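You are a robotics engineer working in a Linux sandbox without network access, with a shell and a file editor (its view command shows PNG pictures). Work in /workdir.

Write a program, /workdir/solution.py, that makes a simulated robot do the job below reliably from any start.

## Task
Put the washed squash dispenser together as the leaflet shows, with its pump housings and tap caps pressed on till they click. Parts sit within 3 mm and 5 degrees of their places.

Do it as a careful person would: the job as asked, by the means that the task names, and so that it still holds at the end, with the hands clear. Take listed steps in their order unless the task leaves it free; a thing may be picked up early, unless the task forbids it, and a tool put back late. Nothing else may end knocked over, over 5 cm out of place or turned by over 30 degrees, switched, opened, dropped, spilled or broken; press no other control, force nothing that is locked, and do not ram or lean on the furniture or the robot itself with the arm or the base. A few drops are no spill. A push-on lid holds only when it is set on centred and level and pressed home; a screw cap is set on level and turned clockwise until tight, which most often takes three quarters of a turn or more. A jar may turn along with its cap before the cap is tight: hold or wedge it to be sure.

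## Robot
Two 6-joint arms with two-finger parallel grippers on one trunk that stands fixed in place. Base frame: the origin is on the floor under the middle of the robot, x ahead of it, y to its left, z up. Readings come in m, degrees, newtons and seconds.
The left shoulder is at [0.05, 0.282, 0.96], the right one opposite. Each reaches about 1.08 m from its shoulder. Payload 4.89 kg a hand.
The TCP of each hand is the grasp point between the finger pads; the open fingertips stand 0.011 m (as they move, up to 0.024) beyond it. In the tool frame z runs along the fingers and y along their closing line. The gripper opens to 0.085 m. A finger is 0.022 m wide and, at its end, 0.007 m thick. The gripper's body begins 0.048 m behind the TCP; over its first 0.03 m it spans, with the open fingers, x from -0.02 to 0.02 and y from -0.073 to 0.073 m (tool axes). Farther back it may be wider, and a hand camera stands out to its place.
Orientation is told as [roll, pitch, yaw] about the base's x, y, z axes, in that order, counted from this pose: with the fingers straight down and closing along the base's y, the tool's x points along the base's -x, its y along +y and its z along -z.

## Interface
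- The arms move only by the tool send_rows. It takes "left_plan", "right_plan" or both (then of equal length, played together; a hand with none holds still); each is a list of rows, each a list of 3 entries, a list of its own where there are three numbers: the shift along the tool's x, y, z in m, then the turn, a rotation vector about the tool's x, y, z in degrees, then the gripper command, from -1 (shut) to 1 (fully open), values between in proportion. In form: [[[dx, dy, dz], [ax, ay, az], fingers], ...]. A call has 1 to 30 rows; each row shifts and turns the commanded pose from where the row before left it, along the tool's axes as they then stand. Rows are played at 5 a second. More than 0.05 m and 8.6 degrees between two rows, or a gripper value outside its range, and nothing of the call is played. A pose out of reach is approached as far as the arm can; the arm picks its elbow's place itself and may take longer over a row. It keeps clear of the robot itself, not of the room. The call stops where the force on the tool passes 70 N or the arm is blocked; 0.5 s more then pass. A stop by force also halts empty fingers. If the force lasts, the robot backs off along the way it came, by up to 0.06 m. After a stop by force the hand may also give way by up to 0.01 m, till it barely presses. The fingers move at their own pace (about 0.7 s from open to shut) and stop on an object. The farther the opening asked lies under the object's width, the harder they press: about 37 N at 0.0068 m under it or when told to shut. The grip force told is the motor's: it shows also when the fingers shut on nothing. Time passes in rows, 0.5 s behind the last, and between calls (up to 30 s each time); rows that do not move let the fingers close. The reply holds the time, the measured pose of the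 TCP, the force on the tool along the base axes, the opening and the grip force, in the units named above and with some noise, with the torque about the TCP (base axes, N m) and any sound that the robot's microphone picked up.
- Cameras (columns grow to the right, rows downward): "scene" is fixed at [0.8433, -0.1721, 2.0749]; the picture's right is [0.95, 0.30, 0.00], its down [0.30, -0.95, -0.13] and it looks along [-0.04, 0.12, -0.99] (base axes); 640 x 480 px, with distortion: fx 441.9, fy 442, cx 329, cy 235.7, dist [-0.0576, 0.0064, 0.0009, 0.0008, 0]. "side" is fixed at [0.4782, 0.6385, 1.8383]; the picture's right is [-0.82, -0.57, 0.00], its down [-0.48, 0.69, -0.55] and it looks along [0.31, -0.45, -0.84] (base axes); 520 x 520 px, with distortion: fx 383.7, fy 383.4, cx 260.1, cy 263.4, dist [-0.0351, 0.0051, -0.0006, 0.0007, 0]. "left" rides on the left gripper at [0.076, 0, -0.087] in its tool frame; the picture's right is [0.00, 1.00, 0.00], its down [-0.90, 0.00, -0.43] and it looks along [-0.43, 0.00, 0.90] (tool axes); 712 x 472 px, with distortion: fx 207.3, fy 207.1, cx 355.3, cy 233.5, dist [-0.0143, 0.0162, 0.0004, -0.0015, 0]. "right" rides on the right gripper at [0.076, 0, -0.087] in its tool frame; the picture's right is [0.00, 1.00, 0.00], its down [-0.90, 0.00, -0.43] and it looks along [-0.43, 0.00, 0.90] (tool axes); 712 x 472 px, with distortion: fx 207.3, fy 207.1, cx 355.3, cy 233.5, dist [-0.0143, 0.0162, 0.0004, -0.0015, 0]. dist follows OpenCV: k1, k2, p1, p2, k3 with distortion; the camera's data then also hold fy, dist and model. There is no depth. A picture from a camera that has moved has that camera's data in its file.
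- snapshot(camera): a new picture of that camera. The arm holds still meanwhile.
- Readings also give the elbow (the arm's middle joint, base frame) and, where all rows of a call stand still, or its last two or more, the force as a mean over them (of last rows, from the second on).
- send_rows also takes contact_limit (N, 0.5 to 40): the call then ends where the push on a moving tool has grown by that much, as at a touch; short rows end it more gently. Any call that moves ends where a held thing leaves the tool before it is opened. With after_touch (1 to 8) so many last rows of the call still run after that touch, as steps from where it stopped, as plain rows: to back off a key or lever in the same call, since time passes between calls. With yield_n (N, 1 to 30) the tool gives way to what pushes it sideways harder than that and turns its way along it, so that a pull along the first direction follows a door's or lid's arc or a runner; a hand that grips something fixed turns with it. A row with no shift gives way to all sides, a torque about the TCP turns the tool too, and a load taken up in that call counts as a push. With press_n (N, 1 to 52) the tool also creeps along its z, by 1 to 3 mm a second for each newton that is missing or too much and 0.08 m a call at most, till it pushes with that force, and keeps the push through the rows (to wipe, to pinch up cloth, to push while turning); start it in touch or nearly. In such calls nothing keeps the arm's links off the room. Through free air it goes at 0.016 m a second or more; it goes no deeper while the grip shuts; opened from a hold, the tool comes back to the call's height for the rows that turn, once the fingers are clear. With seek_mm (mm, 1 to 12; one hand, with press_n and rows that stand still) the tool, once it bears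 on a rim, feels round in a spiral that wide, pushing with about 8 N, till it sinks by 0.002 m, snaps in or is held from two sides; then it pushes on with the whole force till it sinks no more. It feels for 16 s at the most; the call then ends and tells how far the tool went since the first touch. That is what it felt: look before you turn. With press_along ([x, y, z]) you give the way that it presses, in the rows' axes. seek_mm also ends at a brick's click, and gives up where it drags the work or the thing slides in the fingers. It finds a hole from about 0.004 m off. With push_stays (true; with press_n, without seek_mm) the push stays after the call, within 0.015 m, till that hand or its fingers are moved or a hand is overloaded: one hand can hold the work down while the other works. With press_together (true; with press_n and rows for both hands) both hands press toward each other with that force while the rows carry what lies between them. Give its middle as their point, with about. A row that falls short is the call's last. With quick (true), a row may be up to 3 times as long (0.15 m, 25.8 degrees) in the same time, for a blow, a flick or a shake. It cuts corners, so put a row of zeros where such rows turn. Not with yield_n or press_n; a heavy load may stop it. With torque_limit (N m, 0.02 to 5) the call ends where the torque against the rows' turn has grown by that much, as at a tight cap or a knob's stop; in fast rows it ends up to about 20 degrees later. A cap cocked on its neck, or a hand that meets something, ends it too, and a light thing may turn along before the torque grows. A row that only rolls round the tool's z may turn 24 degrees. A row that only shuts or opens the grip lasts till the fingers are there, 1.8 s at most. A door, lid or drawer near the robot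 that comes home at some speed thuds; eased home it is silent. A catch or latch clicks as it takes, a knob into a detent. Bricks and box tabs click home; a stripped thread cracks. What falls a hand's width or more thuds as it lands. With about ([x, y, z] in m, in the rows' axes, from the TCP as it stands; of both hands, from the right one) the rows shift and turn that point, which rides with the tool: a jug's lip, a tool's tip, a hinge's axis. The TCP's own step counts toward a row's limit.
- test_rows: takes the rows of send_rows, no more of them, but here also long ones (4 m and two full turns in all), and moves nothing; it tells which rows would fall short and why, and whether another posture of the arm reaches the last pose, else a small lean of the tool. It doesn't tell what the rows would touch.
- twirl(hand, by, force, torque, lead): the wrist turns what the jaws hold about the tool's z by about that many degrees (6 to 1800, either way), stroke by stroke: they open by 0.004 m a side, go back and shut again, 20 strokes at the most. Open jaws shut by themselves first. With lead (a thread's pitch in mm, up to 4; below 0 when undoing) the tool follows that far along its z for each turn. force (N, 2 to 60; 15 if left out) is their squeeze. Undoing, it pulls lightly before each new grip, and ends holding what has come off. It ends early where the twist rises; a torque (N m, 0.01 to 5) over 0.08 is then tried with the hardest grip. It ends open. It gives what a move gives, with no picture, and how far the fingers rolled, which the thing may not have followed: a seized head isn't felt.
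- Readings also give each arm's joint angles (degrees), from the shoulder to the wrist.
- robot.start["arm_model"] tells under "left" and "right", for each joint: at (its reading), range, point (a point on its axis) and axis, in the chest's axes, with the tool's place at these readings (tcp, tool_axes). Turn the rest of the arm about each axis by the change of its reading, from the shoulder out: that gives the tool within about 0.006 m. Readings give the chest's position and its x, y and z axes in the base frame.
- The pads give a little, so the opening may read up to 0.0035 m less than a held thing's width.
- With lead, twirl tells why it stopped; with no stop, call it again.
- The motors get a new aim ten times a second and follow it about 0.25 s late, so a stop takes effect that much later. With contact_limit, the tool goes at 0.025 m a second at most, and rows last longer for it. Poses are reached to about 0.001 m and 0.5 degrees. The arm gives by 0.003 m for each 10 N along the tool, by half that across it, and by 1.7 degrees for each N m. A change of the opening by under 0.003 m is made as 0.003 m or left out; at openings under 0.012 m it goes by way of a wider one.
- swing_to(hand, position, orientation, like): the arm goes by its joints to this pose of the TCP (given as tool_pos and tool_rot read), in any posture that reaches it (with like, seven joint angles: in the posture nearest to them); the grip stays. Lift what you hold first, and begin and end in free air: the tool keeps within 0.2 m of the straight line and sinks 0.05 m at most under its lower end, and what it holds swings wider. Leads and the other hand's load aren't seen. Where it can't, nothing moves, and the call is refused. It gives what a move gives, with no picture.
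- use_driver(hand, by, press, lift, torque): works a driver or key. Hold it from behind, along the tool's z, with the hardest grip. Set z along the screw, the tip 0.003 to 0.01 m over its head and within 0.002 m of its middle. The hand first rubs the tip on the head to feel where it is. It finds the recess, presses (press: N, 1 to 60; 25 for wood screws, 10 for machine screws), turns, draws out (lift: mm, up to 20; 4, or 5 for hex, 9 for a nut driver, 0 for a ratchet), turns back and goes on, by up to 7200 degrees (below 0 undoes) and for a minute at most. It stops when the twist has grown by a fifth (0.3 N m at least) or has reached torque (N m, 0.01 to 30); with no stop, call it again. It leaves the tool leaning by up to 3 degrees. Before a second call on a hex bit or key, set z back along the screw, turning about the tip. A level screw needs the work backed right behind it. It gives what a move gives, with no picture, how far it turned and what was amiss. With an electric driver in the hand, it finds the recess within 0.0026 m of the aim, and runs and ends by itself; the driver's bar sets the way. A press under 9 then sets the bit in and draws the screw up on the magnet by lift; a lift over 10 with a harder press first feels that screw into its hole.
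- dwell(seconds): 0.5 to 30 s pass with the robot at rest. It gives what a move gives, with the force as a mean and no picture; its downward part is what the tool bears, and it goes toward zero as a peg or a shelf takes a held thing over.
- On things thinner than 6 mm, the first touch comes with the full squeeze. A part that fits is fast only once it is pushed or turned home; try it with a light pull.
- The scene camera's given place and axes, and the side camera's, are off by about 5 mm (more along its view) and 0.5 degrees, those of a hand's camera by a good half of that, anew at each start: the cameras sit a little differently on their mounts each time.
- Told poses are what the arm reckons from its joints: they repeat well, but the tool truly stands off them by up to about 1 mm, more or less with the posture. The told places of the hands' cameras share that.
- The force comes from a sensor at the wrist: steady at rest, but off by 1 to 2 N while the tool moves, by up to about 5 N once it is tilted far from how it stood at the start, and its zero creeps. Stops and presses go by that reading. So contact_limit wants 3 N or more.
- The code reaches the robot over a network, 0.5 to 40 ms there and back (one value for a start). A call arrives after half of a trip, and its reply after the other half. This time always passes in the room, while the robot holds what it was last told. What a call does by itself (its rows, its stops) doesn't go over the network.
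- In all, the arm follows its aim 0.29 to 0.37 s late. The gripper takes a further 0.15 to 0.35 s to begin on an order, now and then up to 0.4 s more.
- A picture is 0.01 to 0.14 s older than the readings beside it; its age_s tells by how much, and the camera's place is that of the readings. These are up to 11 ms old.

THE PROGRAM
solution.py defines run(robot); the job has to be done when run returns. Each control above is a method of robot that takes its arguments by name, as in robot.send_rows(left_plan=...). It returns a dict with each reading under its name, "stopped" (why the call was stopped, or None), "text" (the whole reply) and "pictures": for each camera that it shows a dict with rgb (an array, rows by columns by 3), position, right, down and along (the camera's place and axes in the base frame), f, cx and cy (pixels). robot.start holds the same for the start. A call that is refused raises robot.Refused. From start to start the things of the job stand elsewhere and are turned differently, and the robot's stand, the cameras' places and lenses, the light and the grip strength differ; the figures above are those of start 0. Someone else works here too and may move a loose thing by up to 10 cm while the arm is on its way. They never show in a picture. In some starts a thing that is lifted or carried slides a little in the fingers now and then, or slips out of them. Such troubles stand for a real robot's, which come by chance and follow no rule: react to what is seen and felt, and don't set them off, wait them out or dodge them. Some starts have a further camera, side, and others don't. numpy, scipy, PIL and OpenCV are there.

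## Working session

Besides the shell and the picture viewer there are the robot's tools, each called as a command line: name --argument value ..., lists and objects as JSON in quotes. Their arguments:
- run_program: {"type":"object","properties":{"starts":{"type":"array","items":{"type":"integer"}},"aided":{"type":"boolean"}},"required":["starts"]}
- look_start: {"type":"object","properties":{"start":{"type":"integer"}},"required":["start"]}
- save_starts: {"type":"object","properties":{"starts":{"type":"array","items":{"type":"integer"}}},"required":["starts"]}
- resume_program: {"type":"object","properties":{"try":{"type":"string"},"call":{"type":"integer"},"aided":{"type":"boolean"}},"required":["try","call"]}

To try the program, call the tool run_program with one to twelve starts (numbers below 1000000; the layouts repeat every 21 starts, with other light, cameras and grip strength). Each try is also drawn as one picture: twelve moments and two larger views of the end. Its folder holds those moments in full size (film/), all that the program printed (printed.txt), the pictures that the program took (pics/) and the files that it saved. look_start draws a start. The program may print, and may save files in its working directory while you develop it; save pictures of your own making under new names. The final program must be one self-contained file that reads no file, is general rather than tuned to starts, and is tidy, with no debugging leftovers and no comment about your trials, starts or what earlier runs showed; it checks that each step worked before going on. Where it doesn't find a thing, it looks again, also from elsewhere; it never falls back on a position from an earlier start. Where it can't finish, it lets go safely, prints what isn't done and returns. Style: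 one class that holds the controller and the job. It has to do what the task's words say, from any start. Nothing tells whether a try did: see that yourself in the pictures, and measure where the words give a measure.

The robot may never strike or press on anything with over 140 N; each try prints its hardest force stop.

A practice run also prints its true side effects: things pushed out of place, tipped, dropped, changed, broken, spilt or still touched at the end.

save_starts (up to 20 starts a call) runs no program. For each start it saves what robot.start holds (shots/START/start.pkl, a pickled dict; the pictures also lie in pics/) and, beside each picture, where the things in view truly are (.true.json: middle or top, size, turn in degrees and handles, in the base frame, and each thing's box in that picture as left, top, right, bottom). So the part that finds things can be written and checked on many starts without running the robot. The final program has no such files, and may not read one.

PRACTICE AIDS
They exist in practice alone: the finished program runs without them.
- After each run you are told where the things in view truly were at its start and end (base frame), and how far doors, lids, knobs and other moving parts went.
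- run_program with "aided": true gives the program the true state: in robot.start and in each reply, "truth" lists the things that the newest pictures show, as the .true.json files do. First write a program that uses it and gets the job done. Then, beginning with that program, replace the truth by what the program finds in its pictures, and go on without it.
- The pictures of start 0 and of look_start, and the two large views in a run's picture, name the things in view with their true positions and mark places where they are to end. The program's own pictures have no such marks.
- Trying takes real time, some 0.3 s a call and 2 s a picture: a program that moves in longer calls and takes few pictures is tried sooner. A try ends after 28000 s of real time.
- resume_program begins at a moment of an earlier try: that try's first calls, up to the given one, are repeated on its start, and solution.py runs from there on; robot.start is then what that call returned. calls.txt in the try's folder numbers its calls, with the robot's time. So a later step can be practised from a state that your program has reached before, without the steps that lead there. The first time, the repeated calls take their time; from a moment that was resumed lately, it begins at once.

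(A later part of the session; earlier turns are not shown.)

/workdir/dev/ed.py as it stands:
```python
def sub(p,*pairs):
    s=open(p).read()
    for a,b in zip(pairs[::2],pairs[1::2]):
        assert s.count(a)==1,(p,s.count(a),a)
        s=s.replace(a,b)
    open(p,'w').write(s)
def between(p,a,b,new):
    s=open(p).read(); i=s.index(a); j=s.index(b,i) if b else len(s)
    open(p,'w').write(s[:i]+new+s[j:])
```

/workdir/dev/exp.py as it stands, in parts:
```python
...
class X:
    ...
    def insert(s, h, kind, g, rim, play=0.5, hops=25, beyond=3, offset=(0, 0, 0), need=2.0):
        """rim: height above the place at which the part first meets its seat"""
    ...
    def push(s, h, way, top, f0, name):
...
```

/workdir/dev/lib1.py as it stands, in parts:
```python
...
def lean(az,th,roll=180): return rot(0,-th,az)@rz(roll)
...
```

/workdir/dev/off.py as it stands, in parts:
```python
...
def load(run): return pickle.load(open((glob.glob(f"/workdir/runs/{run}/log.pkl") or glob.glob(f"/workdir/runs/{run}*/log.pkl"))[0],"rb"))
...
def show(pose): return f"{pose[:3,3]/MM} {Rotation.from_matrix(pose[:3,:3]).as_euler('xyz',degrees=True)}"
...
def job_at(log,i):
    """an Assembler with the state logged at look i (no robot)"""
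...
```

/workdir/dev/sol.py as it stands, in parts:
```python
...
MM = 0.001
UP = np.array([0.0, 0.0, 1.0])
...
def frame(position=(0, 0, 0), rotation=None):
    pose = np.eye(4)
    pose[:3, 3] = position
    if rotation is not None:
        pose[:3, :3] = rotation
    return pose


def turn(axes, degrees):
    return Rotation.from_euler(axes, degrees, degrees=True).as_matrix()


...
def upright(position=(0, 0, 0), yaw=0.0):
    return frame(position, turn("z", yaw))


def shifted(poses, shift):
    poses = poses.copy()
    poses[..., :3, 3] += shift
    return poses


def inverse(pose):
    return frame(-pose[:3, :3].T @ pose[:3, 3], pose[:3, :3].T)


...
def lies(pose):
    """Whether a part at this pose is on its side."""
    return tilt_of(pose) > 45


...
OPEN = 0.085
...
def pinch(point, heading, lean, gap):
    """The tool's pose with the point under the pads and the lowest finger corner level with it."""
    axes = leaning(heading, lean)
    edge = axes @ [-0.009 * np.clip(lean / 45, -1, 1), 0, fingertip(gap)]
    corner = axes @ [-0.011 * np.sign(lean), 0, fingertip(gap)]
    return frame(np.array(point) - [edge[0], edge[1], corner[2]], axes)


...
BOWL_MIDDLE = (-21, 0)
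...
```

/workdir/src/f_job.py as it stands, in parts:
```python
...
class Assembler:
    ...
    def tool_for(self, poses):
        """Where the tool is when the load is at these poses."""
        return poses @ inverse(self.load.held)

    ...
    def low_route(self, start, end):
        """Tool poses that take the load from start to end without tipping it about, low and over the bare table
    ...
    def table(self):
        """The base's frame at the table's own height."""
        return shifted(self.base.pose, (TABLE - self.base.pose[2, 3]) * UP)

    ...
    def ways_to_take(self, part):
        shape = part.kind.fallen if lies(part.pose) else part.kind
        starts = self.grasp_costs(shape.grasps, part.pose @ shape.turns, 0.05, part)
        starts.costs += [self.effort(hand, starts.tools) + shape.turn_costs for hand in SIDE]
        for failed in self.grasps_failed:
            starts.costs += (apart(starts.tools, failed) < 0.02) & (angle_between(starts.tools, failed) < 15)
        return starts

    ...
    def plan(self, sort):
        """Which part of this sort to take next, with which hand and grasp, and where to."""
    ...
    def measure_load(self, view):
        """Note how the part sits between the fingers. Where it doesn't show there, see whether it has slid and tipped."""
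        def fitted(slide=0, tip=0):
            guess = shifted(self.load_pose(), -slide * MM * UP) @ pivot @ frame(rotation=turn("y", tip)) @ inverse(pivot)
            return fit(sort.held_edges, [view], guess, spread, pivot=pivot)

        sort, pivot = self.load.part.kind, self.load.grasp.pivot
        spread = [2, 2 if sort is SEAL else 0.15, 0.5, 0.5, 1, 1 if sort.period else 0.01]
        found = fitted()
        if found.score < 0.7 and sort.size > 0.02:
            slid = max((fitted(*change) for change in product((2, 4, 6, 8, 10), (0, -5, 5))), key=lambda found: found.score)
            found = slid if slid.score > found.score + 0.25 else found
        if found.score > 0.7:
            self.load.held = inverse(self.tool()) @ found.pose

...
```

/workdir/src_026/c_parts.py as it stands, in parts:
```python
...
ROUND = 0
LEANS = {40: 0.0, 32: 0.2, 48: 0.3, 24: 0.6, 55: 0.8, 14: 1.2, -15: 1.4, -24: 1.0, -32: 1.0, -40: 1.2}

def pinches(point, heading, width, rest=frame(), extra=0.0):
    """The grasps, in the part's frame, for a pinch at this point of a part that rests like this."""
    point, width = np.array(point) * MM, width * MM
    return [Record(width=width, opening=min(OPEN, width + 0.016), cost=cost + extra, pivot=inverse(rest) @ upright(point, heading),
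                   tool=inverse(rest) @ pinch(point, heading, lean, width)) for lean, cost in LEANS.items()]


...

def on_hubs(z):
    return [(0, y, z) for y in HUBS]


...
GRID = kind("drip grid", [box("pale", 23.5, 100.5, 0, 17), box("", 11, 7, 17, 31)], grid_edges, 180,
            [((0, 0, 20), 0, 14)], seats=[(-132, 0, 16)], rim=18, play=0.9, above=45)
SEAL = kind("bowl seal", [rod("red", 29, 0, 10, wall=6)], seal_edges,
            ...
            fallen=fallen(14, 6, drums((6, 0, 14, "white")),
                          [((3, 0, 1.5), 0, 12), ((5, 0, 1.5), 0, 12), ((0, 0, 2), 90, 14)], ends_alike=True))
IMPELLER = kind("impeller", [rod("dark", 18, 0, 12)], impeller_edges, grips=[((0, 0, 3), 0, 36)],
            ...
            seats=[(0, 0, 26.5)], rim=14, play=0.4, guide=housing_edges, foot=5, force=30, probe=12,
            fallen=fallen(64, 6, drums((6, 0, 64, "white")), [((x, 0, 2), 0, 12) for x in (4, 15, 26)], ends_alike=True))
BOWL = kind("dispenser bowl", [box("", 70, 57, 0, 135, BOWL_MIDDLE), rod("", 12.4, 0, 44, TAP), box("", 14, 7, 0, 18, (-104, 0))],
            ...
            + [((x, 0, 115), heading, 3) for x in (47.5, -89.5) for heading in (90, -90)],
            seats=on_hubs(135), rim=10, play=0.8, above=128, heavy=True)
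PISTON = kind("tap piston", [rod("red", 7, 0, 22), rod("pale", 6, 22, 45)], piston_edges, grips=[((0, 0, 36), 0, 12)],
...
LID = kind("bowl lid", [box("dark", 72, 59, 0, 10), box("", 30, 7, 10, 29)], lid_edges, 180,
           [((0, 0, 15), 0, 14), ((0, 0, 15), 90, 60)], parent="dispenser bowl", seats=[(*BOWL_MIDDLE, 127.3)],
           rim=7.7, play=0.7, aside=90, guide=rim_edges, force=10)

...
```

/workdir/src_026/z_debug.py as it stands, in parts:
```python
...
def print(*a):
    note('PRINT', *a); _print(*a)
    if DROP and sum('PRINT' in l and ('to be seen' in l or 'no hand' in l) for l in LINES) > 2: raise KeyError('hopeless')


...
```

```bash
cd /workdir && python3 - <<'EOF'
import sys; sys.path.insert(0,'dev')
from ed import *
between('src/c_parts.py','def pinches(','def on_hubs(',
'''def pinches(rest, point, heading, width, extra=0.0, room=16):
    """The grasps, in the part's frame, for a pinch at this point of a part that rests like this.
    extra: what they cost beyond their lean. room: how much wider than the part the fingers come."""
    point, width = np.array(point) * MM, width * MM
    return [Record(width=width, opening=min(OPEN, width + room * MM), cost=cost + extra, pivot=inverse(rest) @ upright(point, heading),
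                   tool=inverse(rest) @ pinch(point, heading, lean, width)) for lean, cost in LEANS.items()]


def stance(rest, edges, grips, period, askew=(0,)):
    """A way in which a part rests on the table. grips: point, heading and width of each pinch. period: the turn after
    which it looks the same. askew: by how much the fingers may be turned on it, as it turns between them."""
    grasps = [grasp for grip in grips for grasp in pinches(rest, *grip)]
    yaws = list(product(range(0, 360, period or 10), askew))
    return Record(rest=rest, edges=edges, grasps=grasps, period=period,
                  turns=np.array([inverse(rest) @ upright(yaw=yaw + more) @ rest for yaw, more in yaws]),
                  turn_costs=np.outer([0.5 + (grasp.width / 0.02) ** 2 for grasp in grasps], [abs(more) / 12 for _, more in yaws]))


def fallen(height, radius, edges, grips, period=360):
    """How a round part lies on its side: along x, with its middle over the origin."""
    grips = [(point, heading + back, width, 4 * point[0] / height) for point, heading, width in grips for back in (0, 180)]
    return stance(frame(np.array([-height / 2, 0, radius]) * MM, turn("y", 90)), edges, grips, period, (0, -18, 18))


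def kind(name, solids, edges=None, period=ROUND, grips=(), parent="base", seats=(), rim=0, askew=(0,), **more):
    """A sort of part and how it is fitted; lengths are given in mm.

    period, grips, askew: its stance when it stands. fallen: its stance on its side. foot: its height over the table.
    seats: its places in the parent's frame. rim: how far over the seat it first meets it when off centre.
    play: its room to the sides there. above: how high over the seat it arrives. aside: how far it is held
    aside to see the seat. guide: the parent's edges that show the seat. force: the hardest push that it gets.
    slant: the sideways share of that push. probe: the push that tells a tight fit from the rim.
    clicks: it is home when it snaps. shoulders: the gap and height at which two fingertips can push it down.
    sink: how far they push it beyond the place where it is let go. plain: its outline shows wherever it is held."""
    more = {"play": 0.5, "above": 35, "aside": 30, "guide": None, "force": 6, "slant": 0.0, "probe": 3, "clicks": False,
            "shoulders": None, "sink": 0, "foot": 0, "fallen": None, "held_edges": edges, "seated_edges": edges,
            "heavy": False, "plain": False, **more}
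    more.update({key: more[key] * MM for key in ("play", "above", "aside", "sink", "foot")})
    points, standing = np.vstack([skin(solid) for solid in solids]), stance(frame(), edges, grips, period, askew)
    return Record(name=name, solids=solids, edges=edges, period=period, parent=parent, standing=standing, grasps=standing.grasps,
                  seats=[frame(np.array(seat) * MM) for seat in seats], rim=rim * MM, turns=standing.turns[::len(askew)],
                  skin=points, size=np.hypot(*points[:, :2].T).max(), **more)


''')
sub('src/c_parts.py',
'((0, 0, 2), 90, 14)], ends_alike=True))','((0, 0, 2), 90, 14)], 180))',
'for x in (4, 15, 26)], ends_alike=True))','for x in (4, 15, 26)], 180))',
'rim=18, play=0.9, above=45)','rim=18, play=0.9, above=45, plain=True)',
'above=128, heavy=True)','above=128, heavy=True, plain=True)',
'''           [((0, 0, 15), 0, 14), ((0, 0, 15), 90, 60)], parent="dispenser bowl", seats=[(*BOWL_MIDDLE, 127.3)],
           rim=7.7, play=0.7, aside=90, guide=rim_edges, force=10)''',
'''           [((0, 0, 15), 90, 60), ((0, 0, 15), 0, 14), *(((x, 0, 15), 0, 14, 1.5, 60) for x in (-15, 0, 15))],
           parent="dispenser bowl", seats=[(*BOWL_MIDDLE, 127.3)], askew=(0, -20, 20, -38, 38),
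           rim=7.7, play=0.7, aside=90, guide=rim_edges, force=10, plain=True)''')
sub('src/c_parts.py',
'''                  turn_costs=np.outer([0.5 + (grasp.width / 0.02) ** 2 for grasp in grasps], [abs(more) / 12 for _, more in yaws]))
''','''                  turn_costs=np.array([[askew_cost(grasp, abs(more)) for _, more in yaws] for grasp in grasps]))
''',
'''def stance(rest,''','''def askew_cost(grasp, degrees):
    """The wider a part is, the less readily it turns between the fingers; and they need room to come askew."""
    return np.inf if degrees * MM > 1.15 * (grasp.opening - grasp.width) else degrees / 12 * (0.5 + (grasp.width / 0.02) ** 2)


def stance(rest,''')
sub('src/f_job.py','if found.score < 0.7 and sort.size > 0.02:','if found.score < 0.7 and sort.plain:',
'shape = part.kind.fallen if lies(part.pose) else part.kind\n','shape = part.kind.fallen if lies(part.pose) else part.kind.standing\n')
EOF
./build.sh; cat > /tmp/t.py <<'EOF'
import sys; sys.path.insert(0,'/workdir/dev')
from lr import *
log=load('026_start14')
i=[i for i,k in enumerate(log) if 'sits' in k['tag']][-1]; j=job_at(log,i)
w=j.plan(LID); print(w.cost,w.hand,w.grasp.width,w.grasp.opening,show(w.start),show(w.start@w.grasp.tool),w.seat is not None)
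j.hand='right'; tool=w.start@w.grasp.tool; j.load=Record(part=w.part,grasp=w.grasp,held=inverse(w.grasp.tool))
print(len(j.low_route(shifted(tool,0.05*UP),j.tool_for(shifted(w.end,0.035*UP)))))
EOF
python3 /tmp/t.py; (python3 dev/lr.py 026_start3 026_start7 026_start11 026_start19 &  python3 dev/lr.py 026_start14 026_start2 026_start15 026_start18; wait) | sed 's/ [0-9]*\/[-0-9]*//g'
```

```text
8.933674923456786 right 0.014 0.074 [1058.5 -264.5  739. ] [  0.   -0.  -40.5] [1037.9 -246.8  778.6] [-180.   -48.   -40.5] True
23
026_start14 pan 5r 0.1s; grid 16r 0.3s; seal 19r 0.3s; seal 38r 0.7s; bush 16r 0.3s; bush 39r 0.7s; impe 22r 0.3s; impe 40r 0.6s; hous 16r 0.3s; hous 17r 0.4s; tube 24r 0.5s; tube 46r 1.2s; bowl 15r 1.4s; bowl 17r 1.5s; pist 19r 0.2s; pist 36r 0.8s; cap 12r 0.2s; cap 12r 0.2s; lid 19r 0.8s
026_start3 pan 6r 0.1s; pan 29r 0.4s; pan 28r 0.3s; grid 36r 0.6s; seal 21r 0.3s; seal 39r 0.4s; bush 16r 0.2s; bush 27r 0.3s; impe 14r 0.3s; impe 29r 0.3s; hous 14r 0.3s; hous 14r 0.2s; tube 20r 0.4s; tube 37r 0.7s; bowl 15r 1.0s; bowl 18r 0.6s; bowl 36r 1.3s; pist 16r 0.3s; pist 31r 0.3s; cap 11r 0.2s; cap 19r 0.2s; lid 37r 2.2s; lid 71r 4.8s
026_start7 pan 6r 0.1s; grid 40r 0.6s; seal 21r 0.3s; seal 38r 0.4s; bush 16r 0.2s; bush 40r 0.4s; impe 14r 0.2s; impe 37r 0.5s; hous 14r 0.2s; hous 20r 0.3s; tube 21r 0.4s; tube 40r 0.8s; bowl 16r 1.1s; bowl 16r 1.0s; pist 21r 0.3s; pist 34r 0.4s; cap 13r 0.2s; cap 16r 0.3s; lid 26r 0.9s; lid 40r 1.0s; lid 19r 0.6s; lid 27r 0.9s
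026_start2 pan 7r 0.1s; grid 15r 0.3s; grid 4r 0.1s; seal 18r 0.3s; seal 40r 0.5s; bush 13r 0.2s; bush 40r 0.3s; impe 17r 0.2s; impe 25r 0.4s; hous 13r 0.3s; hous 27r 0.5s; tube 23r 0.4s; tube 46r 0.5s; bowl 15r 1.2s; bowl 17r 0.9s; pist 16r 0.3s; pist 26r 0.3s; cap 15r 0.2s; cap 24r 0.3s; lid 23r 1.2s; lid 55r 3.0s; lid 56r 1.5s
026_start11 pan 28r 0.4s; grid 38r 0.8s; seal 31r 0.4s; seal 40r 0.4s; bush 19r 0.3s; bush 43r 0.4s; impe 13r 0.2s; impe 38r 0.7s; hous 12r 0.3s; hous 28r 0.4s; tube 22r 0.3s; tube 31r 0.3s; bowl 14r 0.9s; bowl 18r 1.0s; pist 17r 0.3s; pist 33r 0.3s; cap 26r 0.3s; cap 45r 0.5s; lid 27r 1.7s; lid 29r 1.9s
026_start15 pan 5r 0.1s; grid 44r 0.7s; seal 19r 0.3s; seal 39r 0.4s; bush 15r 0.2s; bush 26r 0.3s; impe 16r 0.3s; impe 37r 0.4s; hous 14r 0.3s; hous 20r 0.3s; tube 22r 0.5s; tube 38r 0.5s; bowl 15r 1.0s; bowl 18r 0.9s; pist 12r 0.2s; pist 26r 0.3s; cap 12r 0.2s; cap 14r 0.2s; lid 63r 2.9s; lid 76r 4.2s; lid 33r 0.4s; lid 33r 0.4s; lid 32r 0.7s; lid 33r 0.4s; lid 33r 0.4s
026_start19 pan 5r 0.1s; grid 45r 0.9s; seal 15r 0.4s; seal 38r 0.6s; bush 16r 0.2s; bush 18r 0.2s; bush 31r 0.4s; impe 20r 0.3s; impe 24r 0.3s; hous 15r 0.2s; hous 14r 0.3s; tube 22r 0.4s; tube 38r 0.5s; bowl 19r 1.0s; bowl 16r 0.8s; pist 12r 0.2s; pist 27r 0.3s; cap 14r 0.2s; cap 30r 0.4s; lid 49r 2.8s; lid 51r 3.1s
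026_start18 pan 7r 0.1s; grid 40r 0.6s; seal 20r 0.3s; seal 33r 0.7s; bush 21r 0.2s; bush 22r 0.2s; impe 20r 0.2s; impe 27r 0.3s; hous 14r 0.3s; hous 13r 0.4s; tube 23r 0.5s; tube 37r 1.0s; bowl 15r 1.1s; bowl 19r 1.5s; pist 26r 0.5s; pist 29r 0.4s; cap 12r 0.2s; cap 23r 0.2s
```

```bash
cd /workdir && ls && wc -l src/*.py && cat build.sh
```

```text
build.sh
dev
pics
runs
shots
solution.py
src
src_024
src_026
start0
  269 src/a_geometry.py
  179 src/b_outlines.py
  111 src/c_parts.py
  110 src/d_cameras.py
  144 src/e_finder.py
  737 src/f_job.py
  201 src/z_debug.py
 1751 total
#!/bin/bash
cd /workdir
if [ "$1" = final ]; then cat src/[a-f]_*.py > solution.py; else cat src/[a-f]_*.py src/z_debug.py > solution.py; fi
cat src/[a-f]_*.py > dev/sol.py
python3 -c "import sys; sys.path.insert(0,'/workdir'); import solution"
```

```bash
cd /workdir && cat src/z_debug.py
```

```text
# ================================================================ development only
import pickle, time, traceback
np.set_printoptions(precision=1, suppress=True, linewidth=200)
LOG, LINES, BRIEF, DROP = [], [], [], {}
_find, _fit, _print = find, fit, print


def note(*a):
    LINES.append(' '.join(str(x) for x in a))


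def print(*a):
    note('PRINT', *a); _print(*a)
    if DROP and sum('PRINT' in l and ('to be seen' in l or 'no hand' in l) for l in LINES) > 2: raise KeyError('hopeless')


def show(pose):
    return f"{pose[:3,3]/MM} {Rotation.from_matrix(pose[:3,:3]).as_euler('xyz',degrees=True)}".replace('  ', ' ').replace('  ', ' ')


def find(sort, views, area, count=1, *a, **k):
    found = _find(sort, views, area, count, *a, **k)
    note('   find', sort.name, ' '.join(f"{f.score:.2f}@{f.pose[0,3]/MM:.0f},{f.pose[1,3]/MM:.0f},{yaw_of(f.pose):.0f}" + (f",tilt{tilt_of(f.pose):.0f}" if tilt_of(f.pose) > 5 else '') for f in found))
    return found


def fit(edges, views, guess, *a, **k):
    found = _fit(edges, views, guess, *a, **k)
    caller = traceback.extract_stack()[-2].name
    if caller == 'fit_loose': caller = traceback.extract_stack()[-3].name
    if caller == '<genexpr>':
        caller = traceback.extract_stack()[-3].name
        if caller in ('sits', 'measure_load'): LINES[-1] += f' |{found.score:.2f}' + (' ' + show(inverse(traceback.sys._getframe(2).f_locals['part'].pose) @ found.pose) if caller == 'sits' else '')
    elif caller not in ('find', '<listcomp>', 'take_stock', 'measure_base'):
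        note(f'   fit {caller} {found.score:.2f}/{found.count} d', show(inverse(guess) @ found.pose))
    return found


class Spy:
    def __init__(self, robot):
        self.robot, self.start, self.Refused, self.calls = robot, robot.start, robot.Refused, 0

    def snapshot(self, **k):
        self.calls += 1
        self.shot = self.robot.snapshot(**k)
        return self.shot

    def send_rows(self, **k):
        self.calls += 1
        reply = self.robot.send_rows(**k)
        extra = [l for l in reply['text'].split('\n') if not l.startswith(('left_', 'right_', 'left j', 'right j', 'stops so', 'clock', 'chest', 'done'))
                 and 'as much as was asked' not in l]
        if extra: note(f'   TEXT #{self.calls}', [e[:170] for e in extra])
        return reply


class Debug(Assembler):
    def look(self, camera=None):
        view = Assembler.look(self, camera)
        if camera: return view
        o = self.robot.shot
        self.truth = o.get('truth')
        pic = dict(o['pictures'][self.hand]); pic['rgb'] = cv2.imencode('.png', np.asarray(pic['rgb']))[1]
        tag = '/'.join(f.name for f in traceback.extract_stack()[-6:-1] if f.name != '<listcomp>')
        LOG.append(dict(tag=tag, hand=self.hand, pic=pic, tool=self.tool(), mounts=self.mounts, mount=self.mounts[self.hand], gap=self.gap(), truth=self.truth, call=self.robot.calls,
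                        base=self.base and self.base.pose, clock=self.reply['clock'], parts=[(p.kind.name, p.pose, bool(p.seat)) for p in self.parts],
                        load=self.load and (self.load.part.kind.name, self.load.held)))
        if 'survey' not in tag: note(f'   look {len(LOG)-1}', self.tell(self.load.part.kind, self.tool() @ self.load.held) if self.load else '')
        odd = [f"{t['name']} {np.array(t['centre'])/MM} tilt {t['tilt']} yaw {t['yaw']}" for t in self.truth or [] if t['tilt'] > 8]
        if odd and odd != getattr(self, 'odd', 0): note('   TILTED', len(LOG) - 1, odd)
        self.odd = odd or getattr(self, 'odd', 0)
        return view

    def tell(self, sort, pose):
        near = [t for t in self.truth or [] if t['name'] == sort.name]
        if not near: return ''
        mid = apply(pose, [-0.045 * (sort is BOWL), 0, 0])
        t = min(near, key=lambda t: np.hypot(*(t['centre'][:2] - mid[:2])))
        d = np.r_[t['centre'][:2], t['foot_top_z'][0]] - mid
        yaw = (t['yaw'] + 90 - yaw_of(pose) + 90) % 180 - 90 if sort.period else 0
        return f"truth-est {np.round(d / MM)} tilt {t['tilt']} yaw {yaw:.0f}"

    def plan(self, sort):
        t = time.time()
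        way = Assembler.plan(self, sort)
        a, b = way.start @ way.grasp.tool, way.end @ way.grasp.tool
        text = (f"{sort.name} {way.hand} cost {way.cost:.1f} lean {180-tilt_of(a):.0f} w{way.grasp.width/MM:.0f} from {a[:3,3]/MM} roll {posture_for(way.hand,a)[5]:.0f} "
                f"to {b[:3,3]/MM} roll {posture_for(way.hand,b)[5]:.0f} {'' if way.seat else 'SETDOWN'} {time.time()-t:.1f}s")
        note(f"== #{self.robot.calls} t={self.reply['clock']:.0f}", text)
        return way

    def off(self, goal):
        return '' if goal is None else ((self.load_pose() if self.load else self.tool()) - goal)[:3, 3] / MM

    def grip(self, gap):
        Assembler.grip(self, gap)
        if not gap: note(f"   grip {self.gap()/MM:.1f} {self.reply[self.hand+'_grip_force']}N")

    def lower(self, depth, *a, **k):
        f0 = self.force()
        r = Assembler.lower(self, depth, *a, **k)
        goal = traceback.sys._getframe(1).f_locals.get('goal')
        note(f'   lower #{self.robot.calls}', 'free' if r else 'touch', self.off(goal), 'F', self.force() - f0)
        return r

    def line_up(self, seat, place):
        sort = self.load.part.kind
        if DROP.get(sort.name.split()[-1], 0) > 0 and not getattr(self, 'just', False):
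            DROP[sort.name.split()[-1]] -= 1
            self.just = True
            goal = self.vantage(self.tool_for(shifted(seat.parent.pose @ place, sort.above * UP)), 0.045, sort.aside)
            poses = list(arm_at(self.hand, self.route(posture_for(self.hand, self.tool()), posture_for(self.hand, goal)))[0])
            n = 1 + int(self.reply['clock'] * 10) % max(1, min(6, len(poses) - 6))
            self.aim = self.tool(); self.play(poses[:n])
            self.fingers, self.load = self.load.grasp.width + 0.02, None
            self.play(poses[n:n + 3])
            BRIEF.append('DROP')
            raise RuntimeError(f'dropped {sort.name} on purpose')
        self.just = False
        return Assembler.line_up(self, seat, place)

    def approach(self, sort):
        way = Assembler.approach(self, sort)
        if lies(way.start): BRIEF.append('L')
        return way

    def feel_in(self, goal, *a):
        n = len(LINES)
        r = Assembler.feel_in(self, goal, *a)
        hops = sum('lower' in l for l in LINES[n:])
        BRIEF.append(self.load.part.kind.name.split()[-1][:4] + (str(hops) if hops != 1 else '') + ('!' if r is None else ''))
        return r

    def press(self, free, force, done, *a):
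        n = self.robot.calls
        r = Assembler.press(self, free, force, done, *a)
        goal = traceback.sys._getframe(1).f_locals.get('goal')
        if self.robot.calls > n: note('   press', traceback.extract_stack()[-2].name, r, self.robot.calls - n, 'steps', self.off(goal), 'F', self.force() - free)
        return r

    def sits(self, part):
        r = Assembler.sits(self, part)
        note('   placed', part.kind.name, r, self.tell(part.kind, part.pose))
        if not r: BRIEF.append('?')
        return r


STATE = None


def restored(robot):
    job = Debug.__new__(Debug)
    job.robot, job.reply = Spy(robot), robot.start
    job.robot.calls = STATE['call']
    job.mounts, job.hand, job.clicked, job.surveys = STATE['mounts'], STATE['hand'], False, 1
    job.aim, job.fingers, job.grasp_tried, job.grasps_failed = job.tool(), min(job.gap(), OPEN), frame(), []
    kinds = {sort.name: sort for sort in SEARCH_ORDER}
    job.base, job.load = Record(kind=BASE, pose=STATE['base'], seat=None), None
    job.parts = [Record(kind=kinds[name], pose=pose, seat=None) for name, pose, seated in STATE['parts']]
    for sort in dict.fromkeys(id(s) for s in LEAFLET_ORDER):
        for part, (_, _, seated) in zip(job.parts, STATE['parts']):
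            if seated and id(part.kind) == sort:
                part.seat = min(job.free_seats(part.kind), key=lambda seat: apart(seat.parent.pose @ seat.place, part.pose))
    if STATE['load']:
        name, held = STATE['load']
        sort = kinds[name]
        part = [p for p in job.parts if p.kind is sort and not p.seat][0]
        tools = [(apart(t @ g.tool, inverse(held)) + angle_between(t @ g.tool, inverse(held)) / 1000, i) for i, g in enumerate(sort.grasps) for t in sort.turns]
        job.load, job.fingers = Record(part=part, grasp=sort.grasps[min(tools)[1]], held=held, origin=part.pose), 0
    return job


def way_for_load(job):
    part = job.load.part
    here = job.tool() @ job.load.held
    seat = min(job.free_seats(part.kind), key=lambda seat: apart(seat.parent.pose @ seat.place, here))
    end = min(seat.parent.pose @ seat.place @ part.kind.turns, key=lambda pose: angle_between(pose, here))
    return Record(part=part, seat=seat, end=end, grasp=job.load.grasp, hand=job.hand)


def experiment(job):
    if job.load:
        way = way_for_load(job)
        job.fit_in(way)
        job.settle(way.part)
    job.assemble()


def run(robot):
    job = restored(robot) if STATE else Debug(Spy(robot))
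    t = time.time()
    try:
        experiment(job) if STATE else job.run()
    except Exception:
        note(traceback.format_exc()); _print(traceback.format_exc()[-300:])
    finally:
        _print(' '.join(BRIEF), f'{time.time()-t:.0f}s')
        pickle.dump(LOG, open('log.pkl', 'wb'))
        open('notes.txt', 'w').write('\n'.join(LINES) + '\n')
```

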